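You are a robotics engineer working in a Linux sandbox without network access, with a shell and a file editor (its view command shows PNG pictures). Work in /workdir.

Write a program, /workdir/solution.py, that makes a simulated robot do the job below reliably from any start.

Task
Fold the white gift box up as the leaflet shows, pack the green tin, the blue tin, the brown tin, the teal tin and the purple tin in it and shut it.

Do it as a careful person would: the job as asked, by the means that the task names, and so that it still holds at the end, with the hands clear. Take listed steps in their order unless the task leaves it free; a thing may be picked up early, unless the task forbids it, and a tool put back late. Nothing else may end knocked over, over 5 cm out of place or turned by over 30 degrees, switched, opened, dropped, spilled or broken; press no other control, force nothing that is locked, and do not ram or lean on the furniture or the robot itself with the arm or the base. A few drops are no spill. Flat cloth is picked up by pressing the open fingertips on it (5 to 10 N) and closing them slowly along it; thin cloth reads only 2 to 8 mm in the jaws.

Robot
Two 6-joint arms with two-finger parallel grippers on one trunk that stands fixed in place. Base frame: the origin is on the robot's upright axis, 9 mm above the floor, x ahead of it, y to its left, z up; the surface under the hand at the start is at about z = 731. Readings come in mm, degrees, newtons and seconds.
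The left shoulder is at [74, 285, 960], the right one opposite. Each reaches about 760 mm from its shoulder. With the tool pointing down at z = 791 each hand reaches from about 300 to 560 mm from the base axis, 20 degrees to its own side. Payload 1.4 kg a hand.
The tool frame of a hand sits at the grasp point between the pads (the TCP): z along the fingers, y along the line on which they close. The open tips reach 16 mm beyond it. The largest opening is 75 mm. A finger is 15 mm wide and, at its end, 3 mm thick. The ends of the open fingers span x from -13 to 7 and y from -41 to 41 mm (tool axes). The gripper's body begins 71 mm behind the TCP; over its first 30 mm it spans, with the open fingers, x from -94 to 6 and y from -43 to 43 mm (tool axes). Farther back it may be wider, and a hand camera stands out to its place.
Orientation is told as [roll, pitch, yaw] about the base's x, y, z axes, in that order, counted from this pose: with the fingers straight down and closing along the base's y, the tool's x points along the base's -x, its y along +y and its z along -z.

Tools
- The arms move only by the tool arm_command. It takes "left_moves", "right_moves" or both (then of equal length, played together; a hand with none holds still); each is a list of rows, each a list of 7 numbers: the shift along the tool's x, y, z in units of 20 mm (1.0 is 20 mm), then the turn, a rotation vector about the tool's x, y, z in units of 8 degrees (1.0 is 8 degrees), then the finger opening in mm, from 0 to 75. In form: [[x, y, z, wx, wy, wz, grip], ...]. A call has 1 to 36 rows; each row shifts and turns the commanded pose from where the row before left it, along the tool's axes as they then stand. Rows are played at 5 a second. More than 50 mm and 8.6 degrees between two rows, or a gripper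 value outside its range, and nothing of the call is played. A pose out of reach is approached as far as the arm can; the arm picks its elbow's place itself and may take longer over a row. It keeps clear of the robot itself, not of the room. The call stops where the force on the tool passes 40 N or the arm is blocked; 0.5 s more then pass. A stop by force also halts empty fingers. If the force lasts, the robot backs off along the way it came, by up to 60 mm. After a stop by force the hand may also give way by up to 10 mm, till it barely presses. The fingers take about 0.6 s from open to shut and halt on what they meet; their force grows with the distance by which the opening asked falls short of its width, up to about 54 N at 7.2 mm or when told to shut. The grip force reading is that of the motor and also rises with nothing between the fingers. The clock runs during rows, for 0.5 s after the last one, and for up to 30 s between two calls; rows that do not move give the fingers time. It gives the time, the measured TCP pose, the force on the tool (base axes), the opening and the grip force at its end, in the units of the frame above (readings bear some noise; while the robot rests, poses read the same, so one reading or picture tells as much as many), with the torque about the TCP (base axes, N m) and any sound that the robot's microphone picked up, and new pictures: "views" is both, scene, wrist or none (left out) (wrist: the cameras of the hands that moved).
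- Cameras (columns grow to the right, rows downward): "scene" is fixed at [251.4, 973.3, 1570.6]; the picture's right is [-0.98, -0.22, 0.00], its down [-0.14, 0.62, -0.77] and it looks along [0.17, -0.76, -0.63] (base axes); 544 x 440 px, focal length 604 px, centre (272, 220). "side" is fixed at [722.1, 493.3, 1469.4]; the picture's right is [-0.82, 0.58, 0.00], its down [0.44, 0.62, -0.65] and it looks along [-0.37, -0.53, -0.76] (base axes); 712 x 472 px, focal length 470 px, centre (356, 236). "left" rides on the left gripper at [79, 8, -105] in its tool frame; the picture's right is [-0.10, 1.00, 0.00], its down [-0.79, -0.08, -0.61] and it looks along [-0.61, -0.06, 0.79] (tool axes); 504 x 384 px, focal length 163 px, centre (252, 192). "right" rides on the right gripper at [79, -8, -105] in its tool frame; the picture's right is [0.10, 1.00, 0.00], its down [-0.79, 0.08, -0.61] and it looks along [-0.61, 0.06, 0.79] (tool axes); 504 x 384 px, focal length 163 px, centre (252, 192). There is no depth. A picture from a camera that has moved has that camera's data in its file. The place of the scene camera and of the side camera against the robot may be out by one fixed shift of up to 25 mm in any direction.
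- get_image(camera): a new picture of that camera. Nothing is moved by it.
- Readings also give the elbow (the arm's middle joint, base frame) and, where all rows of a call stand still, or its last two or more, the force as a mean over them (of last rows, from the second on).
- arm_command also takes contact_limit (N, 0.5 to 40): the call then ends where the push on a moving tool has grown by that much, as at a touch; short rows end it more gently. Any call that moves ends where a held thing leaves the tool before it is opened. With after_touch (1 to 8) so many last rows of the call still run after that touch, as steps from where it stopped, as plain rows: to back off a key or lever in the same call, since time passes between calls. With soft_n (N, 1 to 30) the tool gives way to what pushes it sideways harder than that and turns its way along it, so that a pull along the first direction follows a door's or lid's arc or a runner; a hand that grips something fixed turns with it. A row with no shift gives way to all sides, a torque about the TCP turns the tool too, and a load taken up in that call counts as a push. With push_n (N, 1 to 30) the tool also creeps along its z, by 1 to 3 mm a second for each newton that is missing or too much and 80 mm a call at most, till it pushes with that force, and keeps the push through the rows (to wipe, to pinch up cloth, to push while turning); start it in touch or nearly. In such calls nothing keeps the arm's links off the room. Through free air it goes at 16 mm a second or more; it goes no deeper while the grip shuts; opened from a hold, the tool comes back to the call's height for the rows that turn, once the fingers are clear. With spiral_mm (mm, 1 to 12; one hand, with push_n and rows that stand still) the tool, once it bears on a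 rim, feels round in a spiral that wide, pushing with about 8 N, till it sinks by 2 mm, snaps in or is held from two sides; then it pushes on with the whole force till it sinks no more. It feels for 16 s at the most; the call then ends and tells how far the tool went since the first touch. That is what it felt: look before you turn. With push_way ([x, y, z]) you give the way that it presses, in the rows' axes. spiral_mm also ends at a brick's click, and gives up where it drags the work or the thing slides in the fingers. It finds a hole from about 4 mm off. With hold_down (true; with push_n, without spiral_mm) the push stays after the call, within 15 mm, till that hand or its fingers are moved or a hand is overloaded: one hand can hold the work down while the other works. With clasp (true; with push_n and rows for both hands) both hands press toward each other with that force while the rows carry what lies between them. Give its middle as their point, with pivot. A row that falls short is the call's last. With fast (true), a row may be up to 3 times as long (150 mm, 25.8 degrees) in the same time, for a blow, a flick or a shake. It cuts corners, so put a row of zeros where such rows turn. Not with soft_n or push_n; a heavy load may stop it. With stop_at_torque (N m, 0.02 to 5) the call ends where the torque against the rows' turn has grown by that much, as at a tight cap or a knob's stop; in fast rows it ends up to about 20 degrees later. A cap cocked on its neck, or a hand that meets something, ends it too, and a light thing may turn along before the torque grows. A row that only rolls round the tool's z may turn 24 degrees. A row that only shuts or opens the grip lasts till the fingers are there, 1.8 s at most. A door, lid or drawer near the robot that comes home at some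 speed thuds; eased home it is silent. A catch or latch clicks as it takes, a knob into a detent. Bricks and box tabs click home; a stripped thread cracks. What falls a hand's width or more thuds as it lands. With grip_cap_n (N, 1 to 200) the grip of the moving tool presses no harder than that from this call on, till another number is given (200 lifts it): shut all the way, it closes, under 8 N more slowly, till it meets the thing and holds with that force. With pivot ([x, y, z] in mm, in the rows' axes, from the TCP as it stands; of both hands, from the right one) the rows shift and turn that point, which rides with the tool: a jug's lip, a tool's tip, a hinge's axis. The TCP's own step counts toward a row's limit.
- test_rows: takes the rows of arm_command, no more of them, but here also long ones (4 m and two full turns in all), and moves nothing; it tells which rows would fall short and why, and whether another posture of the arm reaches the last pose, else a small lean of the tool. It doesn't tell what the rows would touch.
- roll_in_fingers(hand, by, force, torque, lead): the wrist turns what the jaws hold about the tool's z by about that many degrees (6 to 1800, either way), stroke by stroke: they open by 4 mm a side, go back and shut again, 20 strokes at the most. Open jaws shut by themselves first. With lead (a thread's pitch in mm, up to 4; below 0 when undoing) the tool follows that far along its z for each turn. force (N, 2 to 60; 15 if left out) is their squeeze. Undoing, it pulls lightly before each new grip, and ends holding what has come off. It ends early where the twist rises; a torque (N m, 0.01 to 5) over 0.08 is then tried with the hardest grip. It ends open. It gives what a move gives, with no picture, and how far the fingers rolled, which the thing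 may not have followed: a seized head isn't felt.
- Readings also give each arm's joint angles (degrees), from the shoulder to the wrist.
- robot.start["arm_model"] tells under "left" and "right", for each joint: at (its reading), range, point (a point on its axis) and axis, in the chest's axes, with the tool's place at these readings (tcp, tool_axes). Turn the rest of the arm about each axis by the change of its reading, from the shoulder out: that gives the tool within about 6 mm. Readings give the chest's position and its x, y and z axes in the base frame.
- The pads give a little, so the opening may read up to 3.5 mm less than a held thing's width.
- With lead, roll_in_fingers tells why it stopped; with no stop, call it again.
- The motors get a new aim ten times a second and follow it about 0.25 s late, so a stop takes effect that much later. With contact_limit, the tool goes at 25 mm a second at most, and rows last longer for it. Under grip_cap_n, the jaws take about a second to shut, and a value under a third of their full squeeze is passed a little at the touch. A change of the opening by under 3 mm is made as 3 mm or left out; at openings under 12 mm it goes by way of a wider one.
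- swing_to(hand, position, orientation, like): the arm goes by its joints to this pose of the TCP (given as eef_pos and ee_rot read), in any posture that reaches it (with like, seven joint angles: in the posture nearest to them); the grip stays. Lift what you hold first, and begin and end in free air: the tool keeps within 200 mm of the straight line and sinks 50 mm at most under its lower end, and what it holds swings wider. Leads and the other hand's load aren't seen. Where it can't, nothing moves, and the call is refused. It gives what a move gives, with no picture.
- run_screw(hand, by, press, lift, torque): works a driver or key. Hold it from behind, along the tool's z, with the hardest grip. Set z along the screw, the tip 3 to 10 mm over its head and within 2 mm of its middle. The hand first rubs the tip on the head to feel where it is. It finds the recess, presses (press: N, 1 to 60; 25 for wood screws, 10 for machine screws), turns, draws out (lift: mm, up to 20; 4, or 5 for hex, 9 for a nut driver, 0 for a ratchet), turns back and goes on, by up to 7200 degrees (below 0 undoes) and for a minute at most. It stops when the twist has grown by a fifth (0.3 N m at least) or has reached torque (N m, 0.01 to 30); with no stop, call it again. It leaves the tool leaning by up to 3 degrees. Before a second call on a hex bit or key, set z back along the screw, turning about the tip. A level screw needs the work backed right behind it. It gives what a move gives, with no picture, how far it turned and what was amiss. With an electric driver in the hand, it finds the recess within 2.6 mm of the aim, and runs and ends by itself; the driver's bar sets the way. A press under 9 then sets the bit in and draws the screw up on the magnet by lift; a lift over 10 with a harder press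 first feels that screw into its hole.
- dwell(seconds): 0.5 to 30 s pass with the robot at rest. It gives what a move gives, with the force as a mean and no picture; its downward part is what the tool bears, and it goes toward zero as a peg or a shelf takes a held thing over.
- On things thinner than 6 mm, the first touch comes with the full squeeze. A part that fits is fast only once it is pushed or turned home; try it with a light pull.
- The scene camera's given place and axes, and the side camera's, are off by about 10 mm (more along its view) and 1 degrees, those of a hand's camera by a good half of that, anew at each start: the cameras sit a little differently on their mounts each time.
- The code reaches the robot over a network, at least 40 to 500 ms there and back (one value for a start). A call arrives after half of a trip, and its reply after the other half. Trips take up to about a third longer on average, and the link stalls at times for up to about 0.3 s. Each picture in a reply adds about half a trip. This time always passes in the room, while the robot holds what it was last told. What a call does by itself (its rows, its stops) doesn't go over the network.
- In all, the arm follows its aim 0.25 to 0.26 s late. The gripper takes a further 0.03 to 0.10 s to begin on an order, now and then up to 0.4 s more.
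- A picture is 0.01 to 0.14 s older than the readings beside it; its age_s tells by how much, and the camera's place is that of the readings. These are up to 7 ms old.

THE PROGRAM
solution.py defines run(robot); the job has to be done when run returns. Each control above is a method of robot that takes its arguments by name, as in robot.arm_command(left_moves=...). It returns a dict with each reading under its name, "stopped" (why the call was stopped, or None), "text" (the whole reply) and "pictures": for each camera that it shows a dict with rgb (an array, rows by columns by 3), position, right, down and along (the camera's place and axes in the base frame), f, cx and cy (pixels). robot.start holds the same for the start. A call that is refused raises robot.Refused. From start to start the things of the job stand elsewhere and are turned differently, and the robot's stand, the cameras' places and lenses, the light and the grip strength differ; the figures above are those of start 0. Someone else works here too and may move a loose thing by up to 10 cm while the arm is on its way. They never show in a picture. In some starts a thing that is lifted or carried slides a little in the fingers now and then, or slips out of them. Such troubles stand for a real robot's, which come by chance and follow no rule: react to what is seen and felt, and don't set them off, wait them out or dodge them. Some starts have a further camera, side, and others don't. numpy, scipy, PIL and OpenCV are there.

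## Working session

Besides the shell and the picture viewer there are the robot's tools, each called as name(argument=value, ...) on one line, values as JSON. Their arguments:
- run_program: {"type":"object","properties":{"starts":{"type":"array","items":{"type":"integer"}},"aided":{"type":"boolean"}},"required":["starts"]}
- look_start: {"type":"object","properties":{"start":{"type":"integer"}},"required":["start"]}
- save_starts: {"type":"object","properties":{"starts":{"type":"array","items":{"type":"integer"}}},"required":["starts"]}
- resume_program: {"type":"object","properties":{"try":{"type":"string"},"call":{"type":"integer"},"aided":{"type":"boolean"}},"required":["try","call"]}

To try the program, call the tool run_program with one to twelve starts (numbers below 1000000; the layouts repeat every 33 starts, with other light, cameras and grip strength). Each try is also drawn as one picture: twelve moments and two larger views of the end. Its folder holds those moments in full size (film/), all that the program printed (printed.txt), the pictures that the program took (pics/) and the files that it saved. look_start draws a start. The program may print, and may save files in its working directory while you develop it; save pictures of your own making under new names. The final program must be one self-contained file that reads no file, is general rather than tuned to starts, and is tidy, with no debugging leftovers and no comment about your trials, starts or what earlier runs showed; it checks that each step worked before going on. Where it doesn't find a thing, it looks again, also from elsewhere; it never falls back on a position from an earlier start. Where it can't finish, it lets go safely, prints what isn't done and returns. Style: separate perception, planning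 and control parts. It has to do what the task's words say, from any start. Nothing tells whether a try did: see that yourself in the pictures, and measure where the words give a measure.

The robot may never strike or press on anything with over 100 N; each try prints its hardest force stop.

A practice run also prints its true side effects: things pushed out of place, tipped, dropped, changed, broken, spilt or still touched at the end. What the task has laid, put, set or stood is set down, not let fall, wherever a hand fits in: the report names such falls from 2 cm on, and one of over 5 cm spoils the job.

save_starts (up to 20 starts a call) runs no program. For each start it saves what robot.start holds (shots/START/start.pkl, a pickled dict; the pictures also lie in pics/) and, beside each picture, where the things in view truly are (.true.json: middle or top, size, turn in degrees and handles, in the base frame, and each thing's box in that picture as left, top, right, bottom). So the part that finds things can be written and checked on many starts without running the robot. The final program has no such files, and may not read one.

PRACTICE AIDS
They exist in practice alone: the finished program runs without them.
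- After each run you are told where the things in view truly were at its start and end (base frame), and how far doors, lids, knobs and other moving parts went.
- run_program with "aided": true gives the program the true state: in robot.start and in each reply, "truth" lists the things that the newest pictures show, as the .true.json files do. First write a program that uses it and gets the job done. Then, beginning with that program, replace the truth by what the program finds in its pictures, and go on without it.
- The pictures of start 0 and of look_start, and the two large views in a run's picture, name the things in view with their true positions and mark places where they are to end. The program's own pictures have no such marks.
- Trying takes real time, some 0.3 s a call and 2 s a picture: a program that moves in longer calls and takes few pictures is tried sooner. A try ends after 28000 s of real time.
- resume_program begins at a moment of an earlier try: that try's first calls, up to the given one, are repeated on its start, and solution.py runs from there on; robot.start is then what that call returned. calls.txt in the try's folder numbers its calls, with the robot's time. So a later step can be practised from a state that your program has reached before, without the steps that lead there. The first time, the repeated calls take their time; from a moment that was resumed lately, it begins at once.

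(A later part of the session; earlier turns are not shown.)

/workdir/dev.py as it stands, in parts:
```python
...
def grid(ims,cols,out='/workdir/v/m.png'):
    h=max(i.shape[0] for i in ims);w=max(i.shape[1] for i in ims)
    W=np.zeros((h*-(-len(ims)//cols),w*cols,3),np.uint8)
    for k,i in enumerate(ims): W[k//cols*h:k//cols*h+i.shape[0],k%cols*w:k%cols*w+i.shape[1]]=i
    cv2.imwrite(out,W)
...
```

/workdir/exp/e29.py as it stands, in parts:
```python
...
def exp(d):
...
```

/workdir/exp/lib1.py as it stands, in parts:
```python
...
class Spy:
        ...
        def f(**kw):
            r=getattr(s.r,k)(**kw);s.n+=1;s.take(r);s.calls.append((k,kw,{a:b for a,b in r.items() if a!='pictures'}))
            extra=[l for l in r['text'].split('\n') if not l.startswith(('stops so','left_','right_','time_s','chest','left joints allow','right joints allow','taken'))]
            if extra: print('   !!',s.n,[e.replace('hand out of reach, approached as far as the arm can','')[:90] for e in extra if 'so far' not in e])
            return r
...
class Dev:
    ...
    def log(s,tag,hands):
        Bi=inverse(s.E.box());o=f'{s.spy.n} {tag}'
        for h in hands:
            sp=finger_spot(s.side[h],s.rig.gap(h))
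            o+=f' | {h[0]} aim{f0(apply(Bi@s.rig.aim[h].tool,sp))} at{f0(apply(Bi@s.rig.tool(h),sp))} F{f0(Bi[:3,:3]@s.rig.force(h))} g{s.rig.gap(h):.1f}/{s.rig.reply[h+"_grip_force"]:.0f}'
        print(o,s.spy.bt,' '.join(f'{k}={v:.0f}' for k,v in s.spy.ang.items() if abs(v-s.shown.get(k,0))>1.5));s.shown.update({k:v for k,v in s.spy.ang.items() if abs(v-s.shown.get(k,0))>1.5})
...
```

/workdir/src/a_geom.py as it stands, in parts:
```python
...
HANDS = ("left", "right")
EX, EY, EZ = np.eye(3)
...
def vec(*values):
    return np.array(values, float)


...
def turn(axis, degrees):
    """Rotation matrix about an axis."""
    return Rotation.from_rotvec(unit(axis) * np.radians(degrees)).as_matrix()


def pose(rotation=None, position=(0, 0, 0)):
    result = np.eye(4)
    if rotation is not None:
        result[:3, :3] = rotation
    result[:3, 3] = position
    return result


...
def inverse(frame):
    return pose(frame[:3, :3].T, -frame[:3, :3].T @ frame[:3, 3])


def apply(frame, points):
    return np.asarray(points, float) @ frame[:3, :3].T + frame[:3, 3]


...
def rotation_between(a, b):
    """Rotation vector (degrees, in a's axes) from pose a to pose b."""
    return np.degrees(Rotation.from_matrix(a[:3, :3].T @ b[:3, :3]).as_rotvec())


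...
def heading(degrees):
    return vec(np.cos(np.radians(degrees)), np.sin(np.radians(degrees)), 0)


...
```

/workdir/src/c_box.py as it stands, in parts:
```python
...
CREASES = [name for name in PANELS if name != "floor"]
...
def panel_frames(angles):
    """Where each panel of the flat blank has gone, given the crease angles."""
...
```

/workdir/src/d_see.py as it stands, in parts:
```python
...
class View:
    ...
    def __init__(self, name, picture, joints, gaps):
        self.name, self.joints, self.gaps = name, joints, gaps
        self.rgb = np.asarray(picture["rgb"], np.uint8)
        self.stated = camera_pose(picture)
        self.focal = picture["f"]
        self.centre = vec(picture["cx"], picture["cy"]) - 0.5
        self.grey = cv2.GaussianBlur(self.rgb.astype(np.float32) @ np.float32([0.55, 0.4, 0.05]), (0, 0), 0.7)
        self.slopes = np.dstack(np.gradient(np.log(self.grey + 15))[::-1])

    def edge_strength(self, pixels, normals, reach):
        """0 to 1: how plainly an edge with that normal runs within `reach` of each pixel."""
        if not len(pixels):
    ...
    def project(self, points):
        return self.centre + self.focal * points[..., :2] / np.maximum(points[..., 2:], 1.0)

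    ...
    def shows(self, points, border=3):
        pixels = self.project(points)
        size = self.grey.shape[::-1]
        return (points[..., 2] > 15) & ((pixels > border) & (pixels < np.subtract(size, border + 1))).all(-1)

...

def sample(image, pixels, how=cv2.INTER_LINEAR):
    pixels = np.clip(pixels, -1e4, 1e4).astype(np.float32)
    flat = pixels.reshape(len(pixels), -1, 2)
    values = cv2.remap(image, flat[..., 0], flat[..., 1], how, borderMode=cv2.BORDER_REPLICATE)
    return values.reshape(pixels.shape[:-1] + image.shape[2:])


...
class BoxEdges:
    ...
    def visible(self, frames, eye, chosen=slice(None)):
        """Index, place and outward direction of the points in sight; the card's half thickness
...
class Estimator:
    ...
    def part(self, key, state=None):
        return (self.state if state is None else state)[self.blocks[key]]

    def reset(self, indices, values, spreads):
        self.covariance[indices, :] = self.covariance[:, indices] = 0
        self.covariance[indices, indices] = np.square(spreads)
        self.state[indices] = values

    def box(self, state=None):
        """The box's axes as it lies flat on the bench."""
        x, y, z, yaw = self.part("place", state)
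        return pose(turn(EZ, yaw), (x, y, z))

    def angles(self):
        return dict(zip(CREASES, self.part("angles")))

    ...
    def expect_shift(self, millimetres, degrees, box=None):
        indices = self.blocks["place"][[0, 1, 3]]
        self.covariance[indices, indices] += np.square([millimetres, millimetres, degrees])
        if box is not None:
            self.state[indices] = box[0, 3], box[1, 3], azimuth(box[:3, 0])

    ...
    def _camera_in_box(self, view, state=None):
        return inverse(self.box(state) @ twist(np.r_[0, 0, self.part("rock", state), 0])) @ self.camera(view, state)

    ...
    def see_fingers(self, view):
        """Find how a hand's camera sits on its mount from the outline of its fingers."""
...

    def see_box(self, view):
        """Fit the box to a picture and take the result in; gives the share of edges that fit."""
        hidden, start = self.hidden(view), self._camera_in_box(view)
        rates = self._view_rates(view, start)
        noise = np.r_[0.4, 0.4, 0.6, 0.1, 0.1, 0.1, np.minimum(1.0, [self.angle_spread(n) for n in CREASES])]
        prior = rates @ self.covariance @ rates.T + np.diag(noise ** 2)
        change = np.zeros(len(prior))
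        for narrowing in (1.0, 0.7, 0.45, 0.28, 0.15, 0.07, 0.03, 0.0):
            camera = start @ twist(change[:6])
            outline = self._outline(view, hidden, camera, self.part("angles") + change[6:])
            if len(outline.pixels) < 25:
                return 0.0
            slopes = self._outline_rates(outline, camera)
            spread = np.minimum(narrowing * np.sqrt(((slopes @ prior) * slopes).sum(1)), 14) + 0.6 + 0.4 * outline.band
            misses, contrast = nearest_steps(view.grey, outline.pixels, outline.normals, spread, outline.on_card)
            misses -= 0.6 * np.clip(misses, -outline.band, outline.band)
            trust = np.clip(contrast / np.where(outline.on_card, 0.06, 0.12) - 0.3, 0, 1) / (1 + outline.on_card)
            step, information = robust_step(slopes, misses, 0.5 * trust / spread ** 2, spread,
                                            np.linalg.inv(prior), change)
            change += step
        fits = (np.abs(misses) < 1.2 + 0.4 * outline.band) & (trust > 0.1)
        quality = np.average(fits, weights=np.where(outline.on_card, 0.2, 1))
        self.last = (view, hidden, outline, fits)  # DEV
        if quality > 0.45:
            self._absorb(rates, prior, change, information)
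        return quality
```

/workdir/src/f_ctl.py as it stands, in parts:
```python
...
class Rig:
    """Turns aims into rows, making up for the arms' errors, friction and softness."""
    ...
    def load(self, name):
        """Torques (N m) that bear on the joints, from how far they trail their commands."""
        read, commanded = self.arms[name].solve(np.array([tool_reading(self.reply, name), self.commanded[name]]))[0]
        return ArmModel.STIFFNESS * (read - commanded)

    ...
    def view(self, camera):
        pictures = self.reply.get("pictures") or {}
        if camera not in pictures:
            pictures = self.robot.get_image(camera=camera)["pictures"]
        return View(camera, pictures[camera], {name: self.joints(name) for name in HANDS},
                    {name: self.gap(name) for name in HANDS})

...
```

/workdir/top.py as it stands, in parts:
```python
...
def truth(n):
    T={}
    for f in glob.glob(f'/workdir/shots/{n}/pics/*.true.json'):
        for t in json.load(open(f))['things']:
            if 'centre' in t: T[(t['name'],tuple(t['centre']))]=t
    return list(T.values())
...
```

View /workdir/v/m1.png

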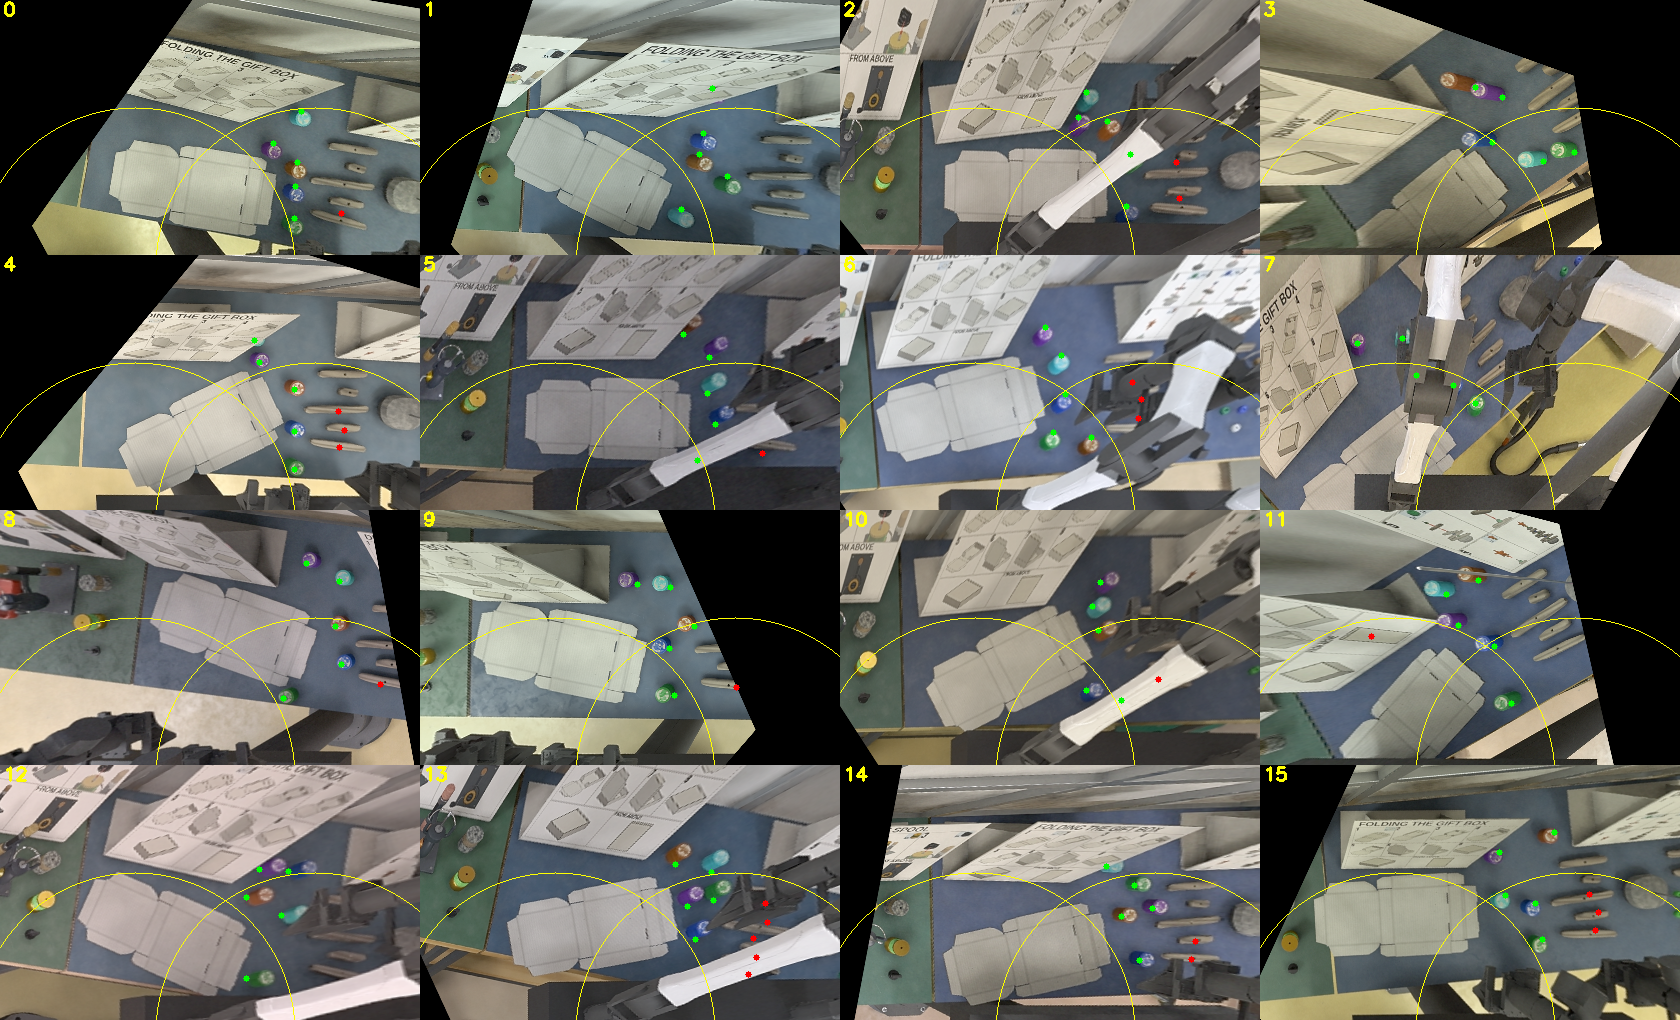

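View /workdir/v/m2.png

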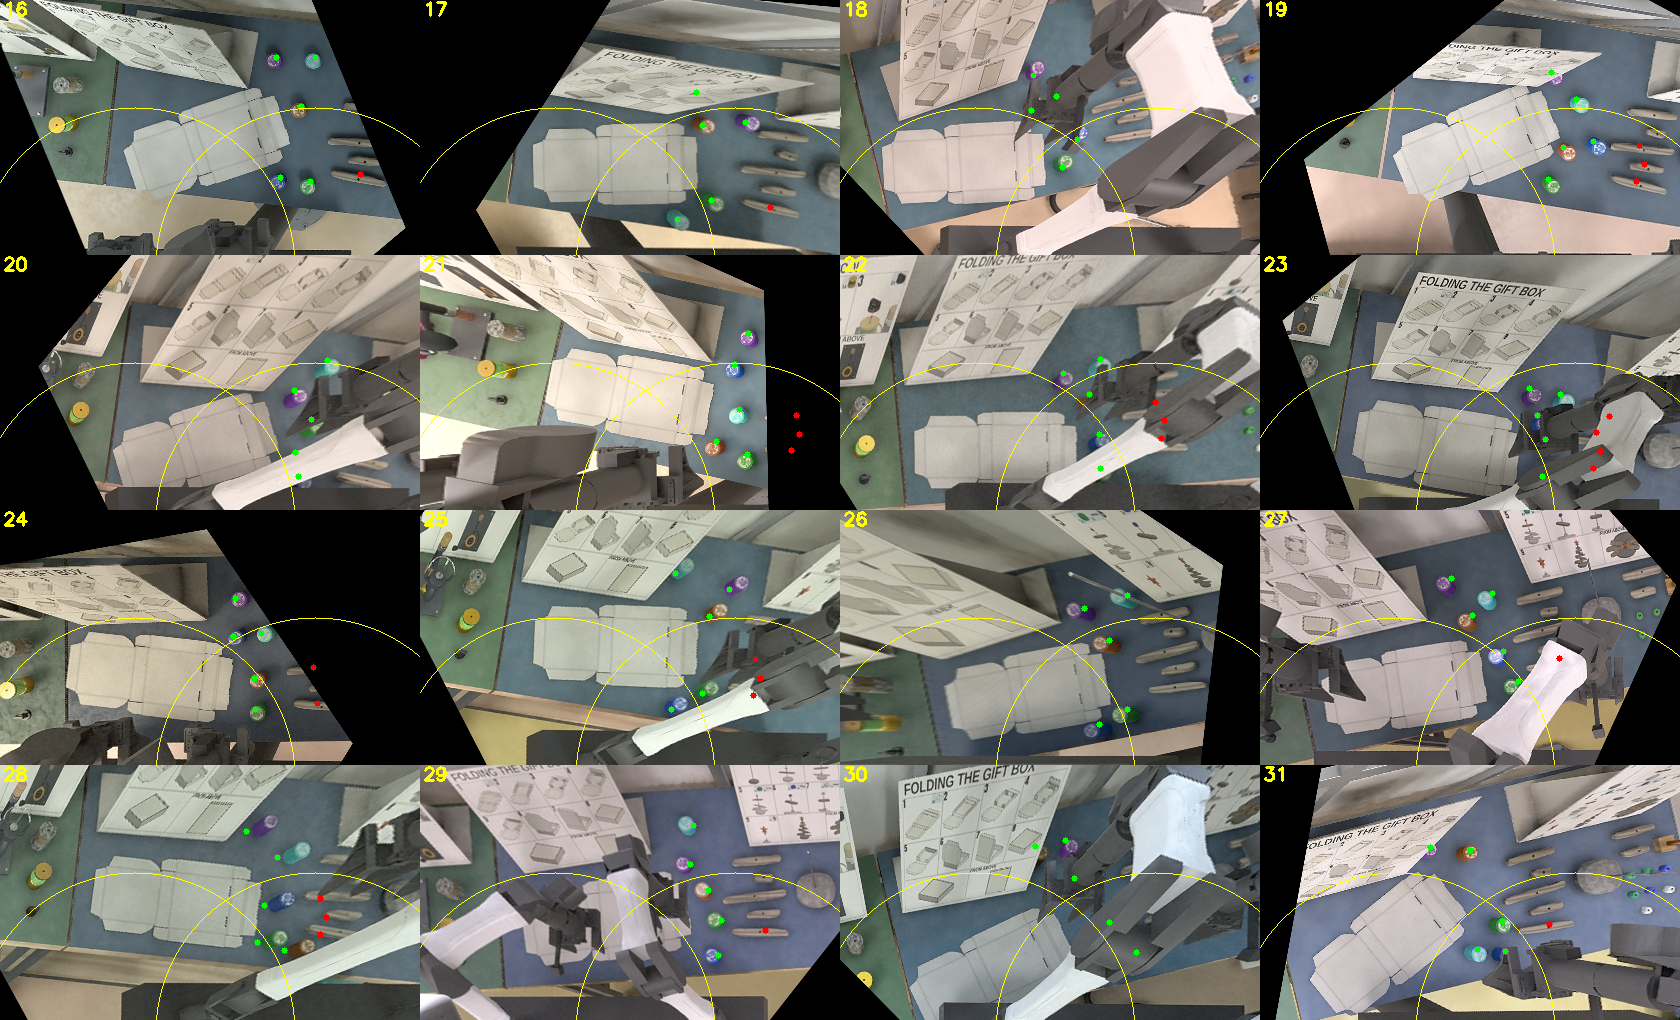

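View /workdir/v/m.png

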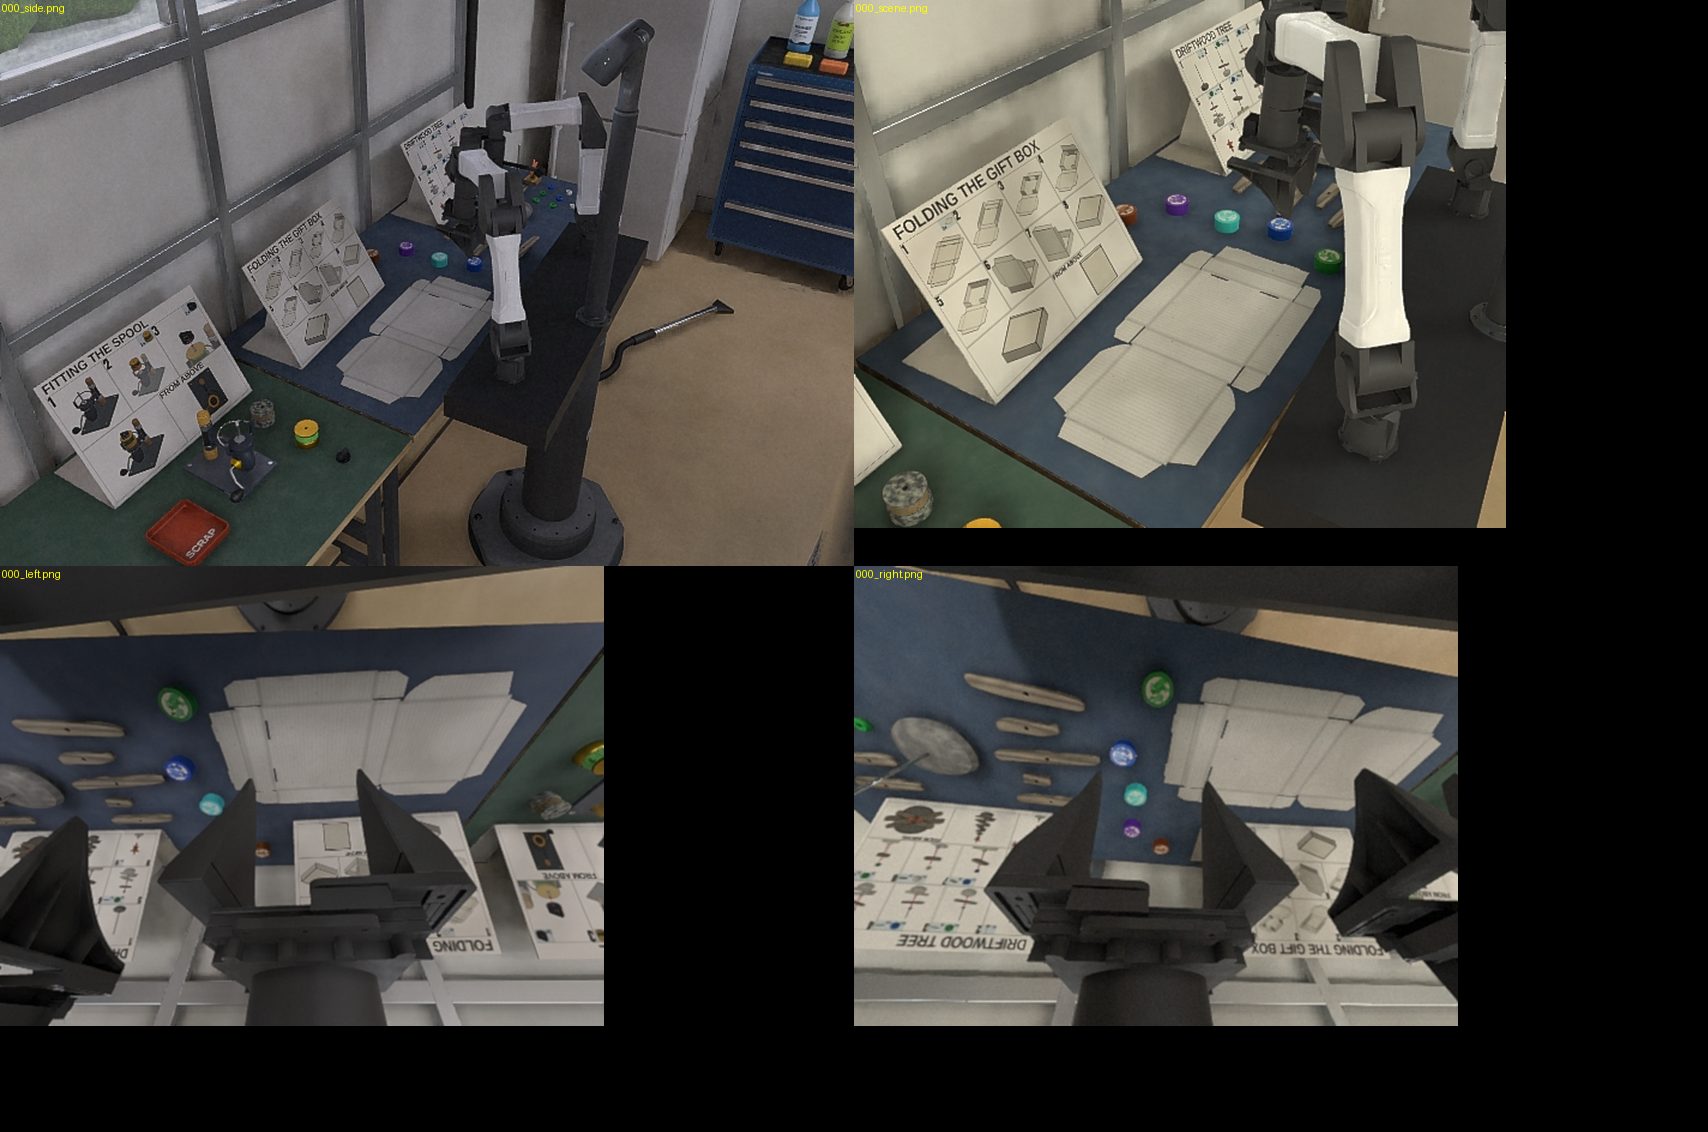

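```bash
cd /workdir && cp -r src data/src_v1 && python3 - <<'EOF'
import re
p='src/d_see.py';s=open(p).read()
s=s.replace('''        self.slopes = np.dstack(np.gradient(np.log(self.grey + 15))[::-1])
''','''        self.slopes = np.dstack(np.gradient(np.log(self.grey + 15))[::-1])
        self.colour = cv2.GaussianBlur(self.rgb.astype(np.float32), (0, 0), 1.0) + 5
        self.paleness = np.log(self.grey + 15) / 2 - 3 * coolness(self.colour)
''')
s=s.replace('''def sample(image, pixels''','''def coolness(colours):
    """Above zero for the blue and green of the bench tops, about zero for card."""
    cool, red = colours[..., 1:].max(-1), colours[..., 0]
    return (cool - red) / (cool + red)


def sample(image, pixels''')
s=s.replace('''    def see_box(self, view):
        """Fit the box to a picture and take the result in; gives the share of edges that fit."""
        hidden, start''','''    def search(self, view, millimetres, degrees):
        """The slide of the box over the bench that best fits its silhouette to a picture, and how well."""
        camera, hidden = self._camera_in_box(view), self.hidden(view)
        frames = np.array(list(panel_frames(self.angles()).values()))
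        _, points, aside, _, on_card = self.edges.visible(frames, camera[:3, 3], slice(None, None, 3))
        points, aside = points[~on_card], aside[~on_card]
        paleness = np.pad(np.where(hidden, np.nan, view.paleness)[1:-1, 1:-1], 1, constant_values=np.nan)
        best = (0.0, np.eye(4))
        for step, reach, swing in ((12, millimetres, degrees), (4, 16, 4)):
            pairs = np.array([points - step * aside, points + step * aside])
            span = step * np.arange(-(reach // step), reach // step + 1)
            shifts = np.stack(np.meshgrid(span, span, 0), -1).reshape(-1, 3)
            around, best = best[1], (-1.0, best[1])
            for yaw in np.arange(-swing, swing + 0.1, step / 4):
                to_camera = inverse(camera) @ around
                local = apply(to_camera @ pose(turn(EZ, yaw)), pairs) + (shifts @ to_camera[:3, :3].T)[:, None, None]
                values = sample(paleness, view.project(local.astype(np.float32)))
                scores = np.nansum(np.clip((values[:, 0] - values[:, 1]) / 0.5, 0, 1) - 0.35, 1) / len(points)
                if scores.max() > best[0]:
                    best = (scores.max(), around @ pose(turn(EZ, yaw), shifts[scores.argmax()]))
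        return best

    def see_box(self, view, slide=None):
        """Fit the box to a picture, beginning where a search has found it if there was one,
        and take the result in; gives the share of edges that fit."""
        hidden, start''')
s=s.replace('''        change = np.zeros(len(prior))
        for narrowing in''','''        first = start if slide is None else inverse(slide) @ start
        change = np.r_[apply(inverse(start), first[:3, 3]), rotation_between(start, first), np.zeros(len(CREASES))]
        for narrowing in''')
s=s.replace('''np.minimum(narrowing * np.sqrt(((slopes @ prior) * slopes).sum(1)), 14) + 0.6''','''narrowing * np.minimum(np.sqrt(((slopes @ prior) * slopes).sum(1)), 14 if slide is None else 5)
            spread += 0.6''')
open(p,'w').write(s)
EOF
grep -n "spread" src/d_see.py | tail -8
cat > t_find.py <<'EOF'
exec(open('/workdir/top.py').read().split("if __name__")[0])
class R:
    def __init__(s,n): s.start=pickle.load(open(f'/workdir/shots/{n}/start.pkl','rb'))
def locate(n,say=print):
    rig=Rig(R(n));E=rig.estimator;t=time.time()
    V={c:rig.view(c) for c in rig.reply['pictures']}
    fq=[E.see_fingers(V[h]) for h in HANDS]
    E.reset(E.blocks['place'],[400,100,740,0],[1,1,10,1])
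    found={c:E.search(v,250,180) for c,v in V.items() if c in HANDS};c=max(found,key=lambda c:found[c][0])
    E.expect_shift(30,6,E.box()@found[c][1]);q={}
    for c in sorted(V,key=lambda k:k!=c):
        s,sl=E.search(V[c],72,12);q[c]=(round(s,2),round(E.see_box(V[c],sl),2) if s>.15 else 0)
    b=[t for t in truth(n) if t['name']=='white gift box'][0]
    say(n,np.round(fq,1),[round(float(f[0]),2) for f in found.values()],' '.join(f'{k} {a:.2f}/{b_:.2f}' for k,(a,b_) in q.items()),E.part('place')-[*b['centre'][:2],b['foot_top_z'][0],b['yaw']],round(time.time()-t,1))
    return rig,V
if __name__=='__main__':
    for n in map(int,sys.argv[1:]):
        rig,V=locate(n);pickle.dump((rig.estimator.state,rig.estimator.covariance),open(f'/workdir/data/E{n}.pkl','wb'))
EOF
export OMP_NUM_THREADS=1 OPENBLAS_NUM_THREADS=1; (python3 t_find.py $(seq 0 15) > /tmp/a.txt 2>&1 & python3 t_find.py $(seq 16 31) > /tmp/b.txt 2>&1; wait); cat /tmp/a.txt /tmp/b.txt
```

```text
299:        for spread in (6, 4, 3, 2, 1.2, 0.8, 0.6):
304:            misses, contrast = nearest_steps(view.grey, pixels, normals, np.full(len(pixels), spread),
308:                                            (contrast > 0.08) / spread ** 2, spread, np.linalg.inv(prior), change)
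398:        noise = np.r_[0.4, 0.4, 0.6, 0.1, 0.1, 0.1, np.minimum(1.0, [self.angle_spread(n) for n in CREASES])]
408:            spread = narrowing * np.minimum(np.sqrt(((slopes @ prior) * slopes).sum(1)), 14 if slide is None else 5)
409:            spread += 0.6 + 0.4 * outline.band
410:            misses, contrast = nearest_steps(view.grey, outline.pixels, outline.normals, spread, outline.on_card)
413:            step, information = robust_step(slopes, misses, 0.5 * trust / spread ** 2, spread,
0 [0.9 0.9] [0.24, 0.14] right 0.23/1.00 scene 0.48/1.00 left 0.40/1.00 side 0.40/1.00 [ 6.1  0.4 -2.8  0.3] 4.2
1 [0.8 0.9] [0.05, 0.25] left 0.22/1.00 scene 0.21/0.98 right 0.23/0.99 side 0.47/1.00 [-3.5  1.7 -4.4 -0.4] 3.7
2 [0.8 0.8] [0.29, 0.42] left 0.42/0.99 scene 0.14/0.00 right 0.30/1.00 side 0.25/0.74 [ 5.3 -0.5 -4.9 -0.1] 3.8
3 [0.6 0.5] [0.17, 0.25] left 0.25/0.98 scene 0.06/0.00 right 0.18/1.00 side 0.21/0.70 [ 2.2  0.8 -7.   0.5] 3.7
4 [0.9 0.9] [0.24, 0.18] right 0.25/0.96 scene 0.29/0.87 left 0.18/0.89 side 0.31/0.90 [ 9.7 -0.5 -4.1  0.6] 3.9
5 [0.8 0.9] [0.22, 0.15] right 0.22/0.99 scene 0.48/1.00 left 0.34/1.00 side 0.44/0.98 [10.4 -1.1 -3.8  0.3] 3.7
6 [0.9 0.8] [0.06, 0.3] left 0.31/0.99 scene 0.33/1.00 right 0.07/0.00 side 0.49/1.00 [13.   4.1  0.6 -0.1] 3.6
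7 [0.8 0.7] [0.12, 0.22] left 0.22/0.88 scene 0.19/0.71 right 0.14/0.00 side 0.21/0.72 [-0.4  2.  -6.  -0.3] 3.7
8 [0.9 0.8] [0.05, 0.14] left 0.15/0.00 scene 0.48/1.00 right 0.05/0.00 side 0.41/1.00 [12.6 -7.3 -1.4 -0.1] 3.8
9 [0.8 0.8] [0.11, 0.33] left 0.33/0.98 scene 0.47/0.99 right 0.08/0.00 side 0.30/0.99 [-2.4 -0.4 -8.4 -0.4] 3.5
10 [0.7 0.6] [0.21, 0.05] right 0.23/0.99 scene 0.32/1.00 left 0.10/0.00 side 0.40/0.99 [ 2.3 -1.4 -2.4  0.4] 3.9
11 [0.6 0.6] [0.19, 0.25] left 0.25/1.00 scene 0.20/0.75 right 0.20/0.85 side 0.28/0.71 [ 3.4 -0.8  1.7  0.8] 3.9
12 [0.3 0.6] [0.07, 0.35] left 0.34/0.98 scene 0.40/1.00 right 0.11/0.00 side 0.25/0.99 [-3.5  9.1  0.1 -0.8] 3.7
13 [0.9 0.8] [0.27, 0.19] right 0.29/1.00 scene 0.30/0.99 left 0.10/0.00 side 0.37/1.00 [ 5.4  1.6 -6.4 -0.2] 3.8
14 [0.8 0.8] [0.25, 0.36] left 0.33/0.99 scene 0.41/0.95 right 0.26/1.00 side 0.45/1.00 [-1.9 -2.6 -3.8  0.2] 3.7
15 [0.8 0.9] [0.1, 0.26] left 0.27/0.98 scene 0.32/1.00 right 0.14/0.00 side 0.49/0.99 [-9.5  3.8 -5.8  0.4] 3.9
16 [0.7 0.8] [0.08, 0.16] left 0.17/0.96 scene 0.22/0.98 right 0.27/0.97 side 0.35/0.94 [ 2.1  7.2 -2.5  0.4] 4.3
17 [0.8 0.8] [0.27, 0.4] left 0.39/0.98 scene 0.48/1.00 right 0.20/0.98 side 0.48/1.00 [12.1  1.1 -5.1  0.6] 3.8
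18 [0.9 0.9] [0.19, 0.36] left 0.36/0.98 scene 0.38/0.98 right 0.22/1.00 side 0.42/1.00 [ 5.  -4.3 -5.5 -0.2] 4.0
19 [0.9 0.9] [0.16, 0.08] right 0.22/0.93 scene 0.34/0.98 left 0.12/0.00 side 0.33/0.98 [-6.6  4.   0.6  0.2] 3.8
20 [0.9 0.9] [0.09, 0.21] left 0.21/0.88 scene 0.45/0.99 right 0.14/0.00 side 0.15/0.00 [15.1  2.5 -2.1  1.4] 3.7
21 [0.5 0.9] [-0.02, 0.12] left 0.13/0.00 scene 0.39/1.00 right 0.04/0.00 side 0.29/1.00 [-10.4  -9.3  -6.1  -0.3] 3.6
22 [0.8 0.7] [0.2, 0.24] left 0.23/0.99 scene 0.18/1.00 right 0.20/1.00 side 0.24/0.82 [ 1.  -4.5 -3.5 -0.4] 3.9
23 [0.5 0.8] [0.13, 0.15] left 0.14/0.00 scene 0.30/0.99 right 0.14/0.00 side 0.39/0.99 [-19.1   9.9  -4.5  -0.4] 3.7
24 [0.6 0.5] [0.1, 0.17] left 0.16/1.00 scene 0.34/1.00 right 0.03/0.00 side 0.49/1.00 [-6.4  1.5 -6.  -1. ] 3.9
25 [1.  0.9] [0.09, 0.21] left 0.21/0.99 scene 0.47/1.00 right 0.10/0.00 side 0.48/1.00 [14.4 -4.8 -7.2 -0.3] 3.6
26 [0.6 0.5] [0.12, 0.31] left 0.30/1.00 scene 0.47/1.00 right 0.12/0.00 side 0.46/0.96 [ 4.1  6.5 -2.  -0.2] 3.8
27 [0.7 0.4] [0.13, 0.38] left 0.38/0.98 scene 0.46/0.99 right 0.12/0.00 side 0.32/0.99 [ 3.   5.4 -5.7 -0.5] 3.7
28 [0.9 0.9] [0.06, 0.28] left 0.28/1.00 scene 0.52/1.00 right 0.02/0.00 side 0.49/1.00 [ 2.5 -6.3 -1.2 -0.7] 3.8
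29 [0.9 0.8] [0.33, 0.22] right 0.34/0.97 scene 0.47/1.00 left 0.33/1.00 side 0.12/0.00 [-1.3  3.7 -5.4  0.9] 4.0
30 [0.6 0.5] [0.08, 0.3] left 0.30/1.00 scene 0.33/0.95 right 0.10/0.00 side 0.22/0.78 [-6.3 -1.2 -8.4 -0.3] 3.8
31 [0.7 0.7] [-0.0, 0.24] left 0.24/1.00 scene 0.43/0.93 right 0.07/0.00 side 0.50/0.99 [-3.9 16.6 -4.7  0.3] 3.7
```

```bash
cd /workdir && cat > t_col.py <<'EOF'
exec(open('/workdir/t_find.py').read().split("if __name__==")[0].replace('split("if __name")','split("if __name")'))
def load(n):
    rig=Rig(R(n));E=rig.estimator;E.state,E.covariance=pickle.load(open(f'/workdir/data/E{n}.pkl','rb'))
    return rig,E,{c:rig.view(c) for c in rig.reply['pictures']}
def white(E,v):
    P=apply(inverse(E.camera(v))@E.box(),np.stack(np.meshgrid(np.arange(-80,81,10),np.arange(-80,300,10),3),-1).reshape(-1,3))
    px=v.project(P[v.shows(P)]);px=px[sample(E.hidden(v),px[:,None],cv2.INTER_NEAREST)[:,0]==0]
    return np.median(sample(v.colour,px[:,None])[:,0],0)
if __name__=='__main__':
  rows=[]
  for n in map(int,sys.argv[1:]):
    rig,E,V=load(n);tins=[t for t in truth(n) if t['name']=='tin'];ims=[]
    if n==0: print(tins[0])
    for c in ('right','scene'):
        v=V[c];w=white(E,v)
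        for t in sorted(tins,key=lambda t:str(t.get('colour'))):
            g=np.arange(-40,41,1.);P=np.stack(np.meshgrid(g,g,13),-1)[:,:,0]+t['centre']
            I=sample(v.rgb,v.project(apply(inverse(E.camera(v)),P)))/w*190
            ims.append(np.clip(I,0,255).astype('u1')[...,::-1])
        ims+=[ims[0]*0]*(5-len(tins))
    rows+=ims
  grid(rows,20)
EOF
python3 t_col.py $(seq 0 23)
```

```text
{'name': 'tin', 'centre': [223.0, -230.0, 744.0], 'size': [50.0, 50.0, 26.0], 'yaw': 140.0, 'tilt': 0, 'foot_top_z': [731.0, 757.0], 'box': [79, 90, 123, 125]}
```

View /workdir/v/m.png

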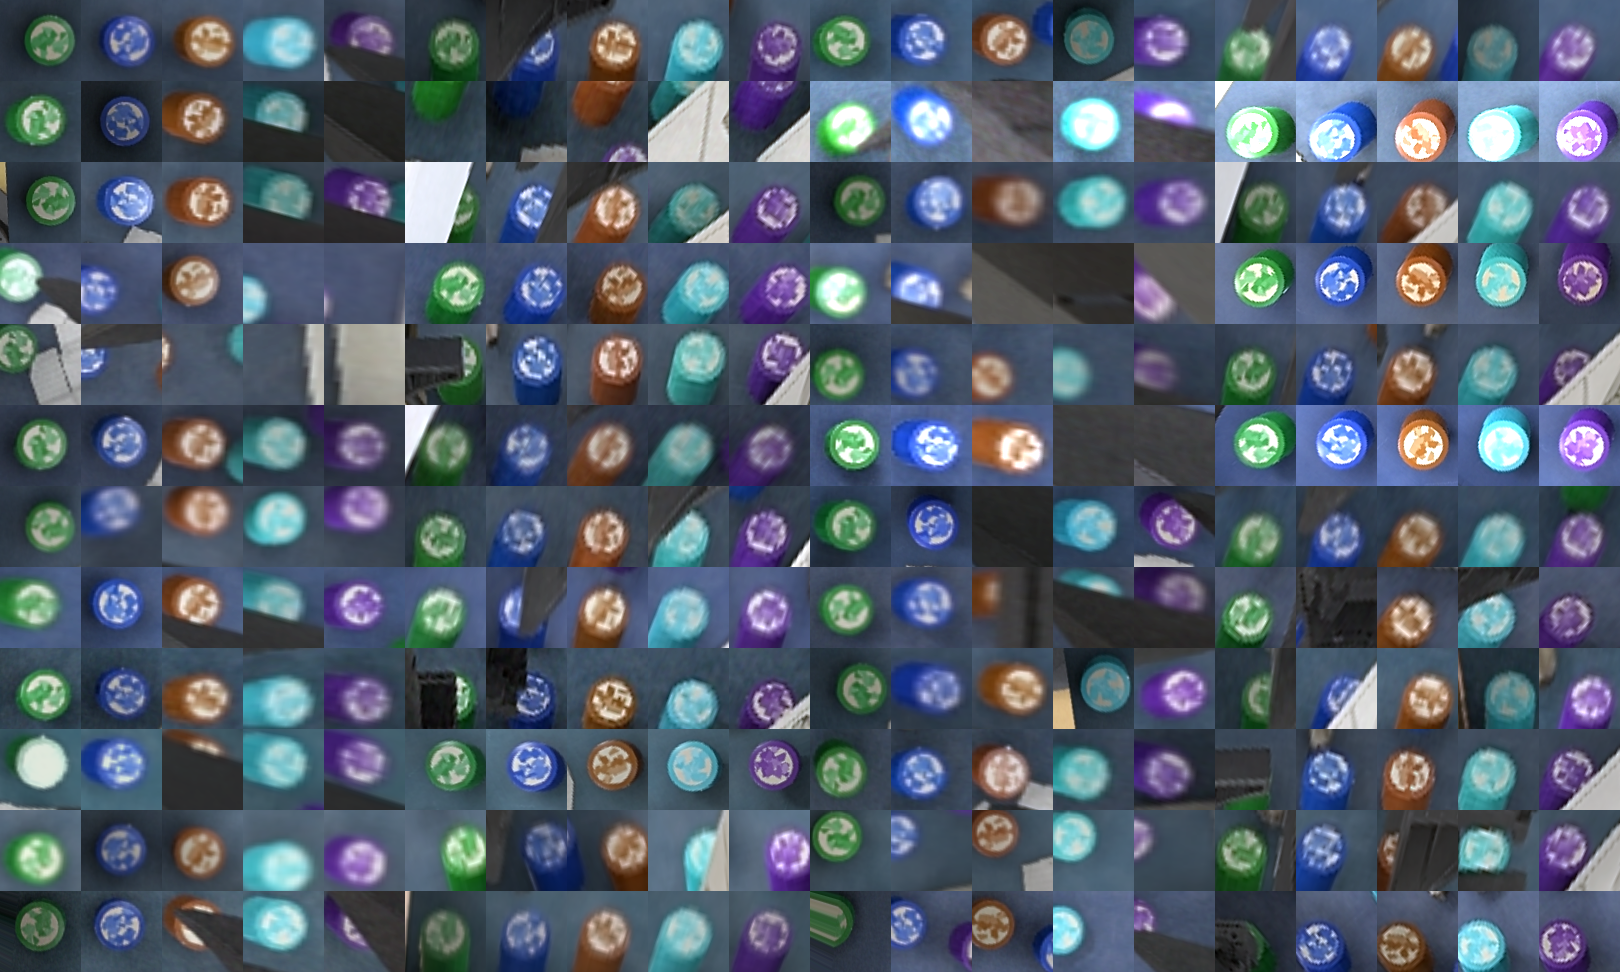

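```bash
cd /workdir && cat > src/d_seeb.py <<'EOF'


TIN_RADIUS, TIN_HEIGHT = 25.0, 26.0
TIN_HUES = {"green": 125, "blue": 225, "brown": 22, "teal": 183, "purple": 270}


def tin_scores(view, camera, hidden, feet, hue):
    """Up to 1: how plainly a picture shows the outline of a tin of that hue standing at each place."""
    around = heading(np.arange(0, 360, 15))
    rim = feet[:, None] + TIN_RADIUS * around
    rim[..., 2] += TIN_HEIGHT * (((camera[:3, 3] - rim) * around).sum(-1) < 0)
    local = apply(inverse(camera), [rim - 4 * around, rim + 4 * around]).astype(np.float32)
    toward, off = np.moveaxis(view.colour @ heading(vec(0, 120, 240) - hue)[:, :2], -1, 0)
    likeness = np.where(hidden, np.nan, np.maximum(toward - np.abs(off), 0))[1:-1, 1:-1]
    likeness = np.pad(likeness.astype(np.float32), 1, constant_values=np.nan)
    inside, outside = (sample(likeness, view.project(points)) for points in local)
    return np.nansum(np.maximum(0, inside - outside) / (inside + 15), 1) / len(around)


def find_tin(estimator, view, colour, around, reach):
    """The likeliest place of a tin's foot within `reach` of a point, and its score."""
    camera, hidden = estimator.camera(view), estimator.hidden(view)
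    for step, extent in ((5, reach), (1, 6)):
        feet = around + square_grid(step, extent)
        scores = tin_scores(view, camera, hidden, feet, TIN_HUES[colour])
        around = feet[scores.argmax()]
    return np.average(feet, 0, np.exp((scores - scores.max()) / 0.02)), scores.max()
EOF
python3 - <<'EOF'
p='/workdir/src/a_geom.py';s=open(p).read()
s=s.replace('''    return vec(np.cos(np.radians(degrees)), np.sin(np.radians(degrees)), 0)
''','''    angle = np.radians(degrees)
    return np.stack([np.cos(angle), np.sin(angle), 0 * angle], -1)


def square_grid(step, reach):
    span = step * np.arange(-(reach // step), reach // step + 1.0)
    return np.stack(np.meshgrid(span, span, 0.0), -1).reshape(-1, 3)
''')
open(p,'w').write(s)
p='/workdir/src/d_see.py';s=open(p).read()
s=s.replace('''            span = step * np.arange(-(reach // step), reach // step + 1)
            shifts = np.stack(np.meshgrid(span, span, 0), -1).reshape(-1, 3)
''','''            shifts = square_grid(step, reach)
''')
open(p,'w').write(s)
EOF
sed -i 's/if s>.15/if s>.06/' t_find.py
cat > t_tin.py <<'EOF'
exec(open('/workdir/t_col.py').read().split("if __name__=='__main__'")[0])
for n in map(int,sys.argv[1:]):
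    rig,V=locate(n,lambda *a:0);E=rig.estimator;pickle.dump((E.state,E.covariance),open(f'/workdir/data/E{n}.pkl','wb'))
    tins=np.array([t['centre'][:2] for t in truth(n) if t['name']=='tin']);o=f'{n:2}';t=time.time()
    for c in ('right','scene'):
        o+=' |'
        for col in TIN_HUES:
            p,s=find_tin(E,V[c],col,apply(E.box(),(60,-240,0)),340);e=np.linalg.norm(tins-p[:2],axis=1).min()
            o+=f' {s:.2f}/{e:<3.0f}'
    print(o,round(time.time()-t,1))
EOF
export OMP_NUM_THREADS=1 OPENBLAS_NUM_THREADS=1; (python3 t_tin.py $(seq 0 15) > /tmp/a.txt 2>&1 & python3 t_tin.py $(seq 16 31) > /tmp/b.txt 2>&1; wait); cat /tmp/a.txt /tmp/b.txt
```

```text
 0 | 0.70/9   0.57/12  0.67/11  0.33/15  0.24/11  | 0.51/9   0.27/10  0.55/9   0.46/11  0.59/9   0.8
 1 | 0.70/2   0.41/3   0.57/2   0.38/5   0.16/44  | 0.24/3   0.26/314 0.61/4   0.40/4   0.45/4   0.7
 2 | 0.61/6   0.60/4   0.67/5   0.13/71  0.03/4   | 0.43/8   0.31/6   0.66/5   0.19/23  0.34/5   0.6
 3 | 0.45/6   0.33/7   0.38/86  0.33/7   0.19/7   | 0.68/17  0.62/24  0.73/22  0.34/21  0.66/20  0.6
 4 | 0.70/10  0.58/11  0.73/10  0.15/57  0.24/9   | 0.27/11  0.27/10  0.55/11  0.20/13  0.53/12  0.6
 5 | 0.60/11  0.43/14  0.53/13  0.33/15  0.49/13  | 0.35/12  0.34/11  0.40/12  0.33/15  0.55/13  0.7
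 6 | 0.47/15  0.33/16  0.62/16  0.31/10  0.19/15  | 0.69/13  0.40/14  0.58/14  0.53/16  0.61/15  0.6
 7 | 0.62/5   0.24/68  0.26/300 0.20/12  0.18/14  | 0.71/4   0.51/4   0.75/6   0.63/8   0.60/9   0.6
 8 | 0.52/28  0.21/33  0.33/49  0.38/70  0.34/87  | 0.33/5   0.44/4   0.61/4   0.23/11  0.33/9   0.6
 9 | 0.65/1   0.27/1   0.59/3   0.37/2   0.18/2   | 0.61/8   0.40/7   0.61/6   0.32/11  0.22/7   0.6
10 | 0.63/6   0.43/9   0.64/9   0.30/10  0.36/11  | 0.18/3   0.28/5   0.59/7   0.27/3   0.24/11  0.6
11 | 0.69/6   0.35/5   0.27/87  0.12/46  0.06/6   | 0.68/4   0.48/4   0.74/5   0.71/5   0.72/4   0.7
12 | 0.70/12  0.29/12  0.65/8   0.27/12  0.47/8   | 0.60/11  0.34/6   0.65/7   0.27/10  0.55/6   0.7
13 | 0.62/3   0.47/3   0.21/128 0.45/4   0.39/3   | 0.53/4   0.39/4   0.62/2   0.24/1   0.46/3   0.7
14 | 0.60/3   0.49/3   0.39/1   0.14/53  0.59/3   | 0.43/3   0.26/49  0.54/4   0.45/3   0.45/5   0.7
15 | 0.67/8   0.35/7   0.26/202 0.11/3   0.14/9   | 0.55/6   0.12/49  0.61/4   0.38/5   0.40/4   0.6
16 | 0.67/9   0.45/10  0.61/12  0.27/17  0.45/14  | 0.14/9   0.23/6   0.57/11  0.34/12  0.34/12  0.7
17 | 0.68/14  0.36/13  0.66/15  0.53/13  0.53/15  | 0.24/10  0.24/11  0.65/13  0.22/12  0.51/13  0.6
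18 | 0.25/8   0.40/10  0.42/317 0.29/8   0.32/9   | 0.65/5   0.58/4   0.77/3   0.61/3   0.75/3   0.6
19 | 0.66/2   0.52/1   0.50/2   0.25/3   0.42/1   | 0.29/3   0.46/3   0.73/2   0.45/5   0.36/8   0.6
20 | 0.55/8   0.55/6   0.73/6   0.23/6   0.42/6   | 0.47/18  0.38/14  0.61/13  0.18/36  0.44/14  0.7
21 | 0.73/19  0.41/36  0.65/24  0.52/24  0.52/45  | 0.40/9   0.46/10  0.23/168 0.14/78  0.36/12  0.6
22 | 0.51/3   0.54/3   0.13/248 0.36/7   0.17/3   | 0.49/5   0.33/7   0.33/8   0.31/8   0.38/6   0.7
23 | 0.27/6   0.48/8   0.73/8   0.53/9   0.32/5   | 0.15/8   0.45/5   0.65/6   0.61/6   0.59/4   0.6
24 | 0.66/11  0.18/10  0.63/10  0.32/16  0.24/16  | 0.44/13  0.33/11  0.41/13  0.27/12  0.36/9   0.6
25 | 0.68/16  0.64/16  0.71/17  0.20/15  0.32/19  | 0.32/14  0.45/14  0.54/14  0.33/19  0.54/13  0.6
26 | 0.72/10  0.54/10  0.67/11  0.21/17  0.38/14  | 0.54/7   0.34/10  0.64/9   0.29/11  0.62/10  0.6
27 | 0.52/8   0.39/6   0.54/6   0.10/5   0.22/3   | 0.21/36  0.15/5   0.65/3   0.31/5   0.47/5   0.7
28 | 0.70/13  0.50/19  0.74/13  0.25/48  0.25/39  | 0.60/8   0.37/9   0.52/5   0.33/127 0.52/10  0.7
29 | 0.64/5   0.50/4   0.69/5   0.40/10  0.49/8   | 0.63/2   0.32/3   0.68/3   0.57/5   0.56/3   0.7
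30 | 0.38/4   0.50/6   0.29/274 0.26/6   0.39/5   | 0.67/3   0.61/5   0.51/2   0.42/2   0.58/3   0.7
31 | 0.67/17  0.24/70  0.18/19  0.41/19  0.39/23  | 0.63/13  0.23/59  0.46/14  0.58/11  0.51/12  0.7
```

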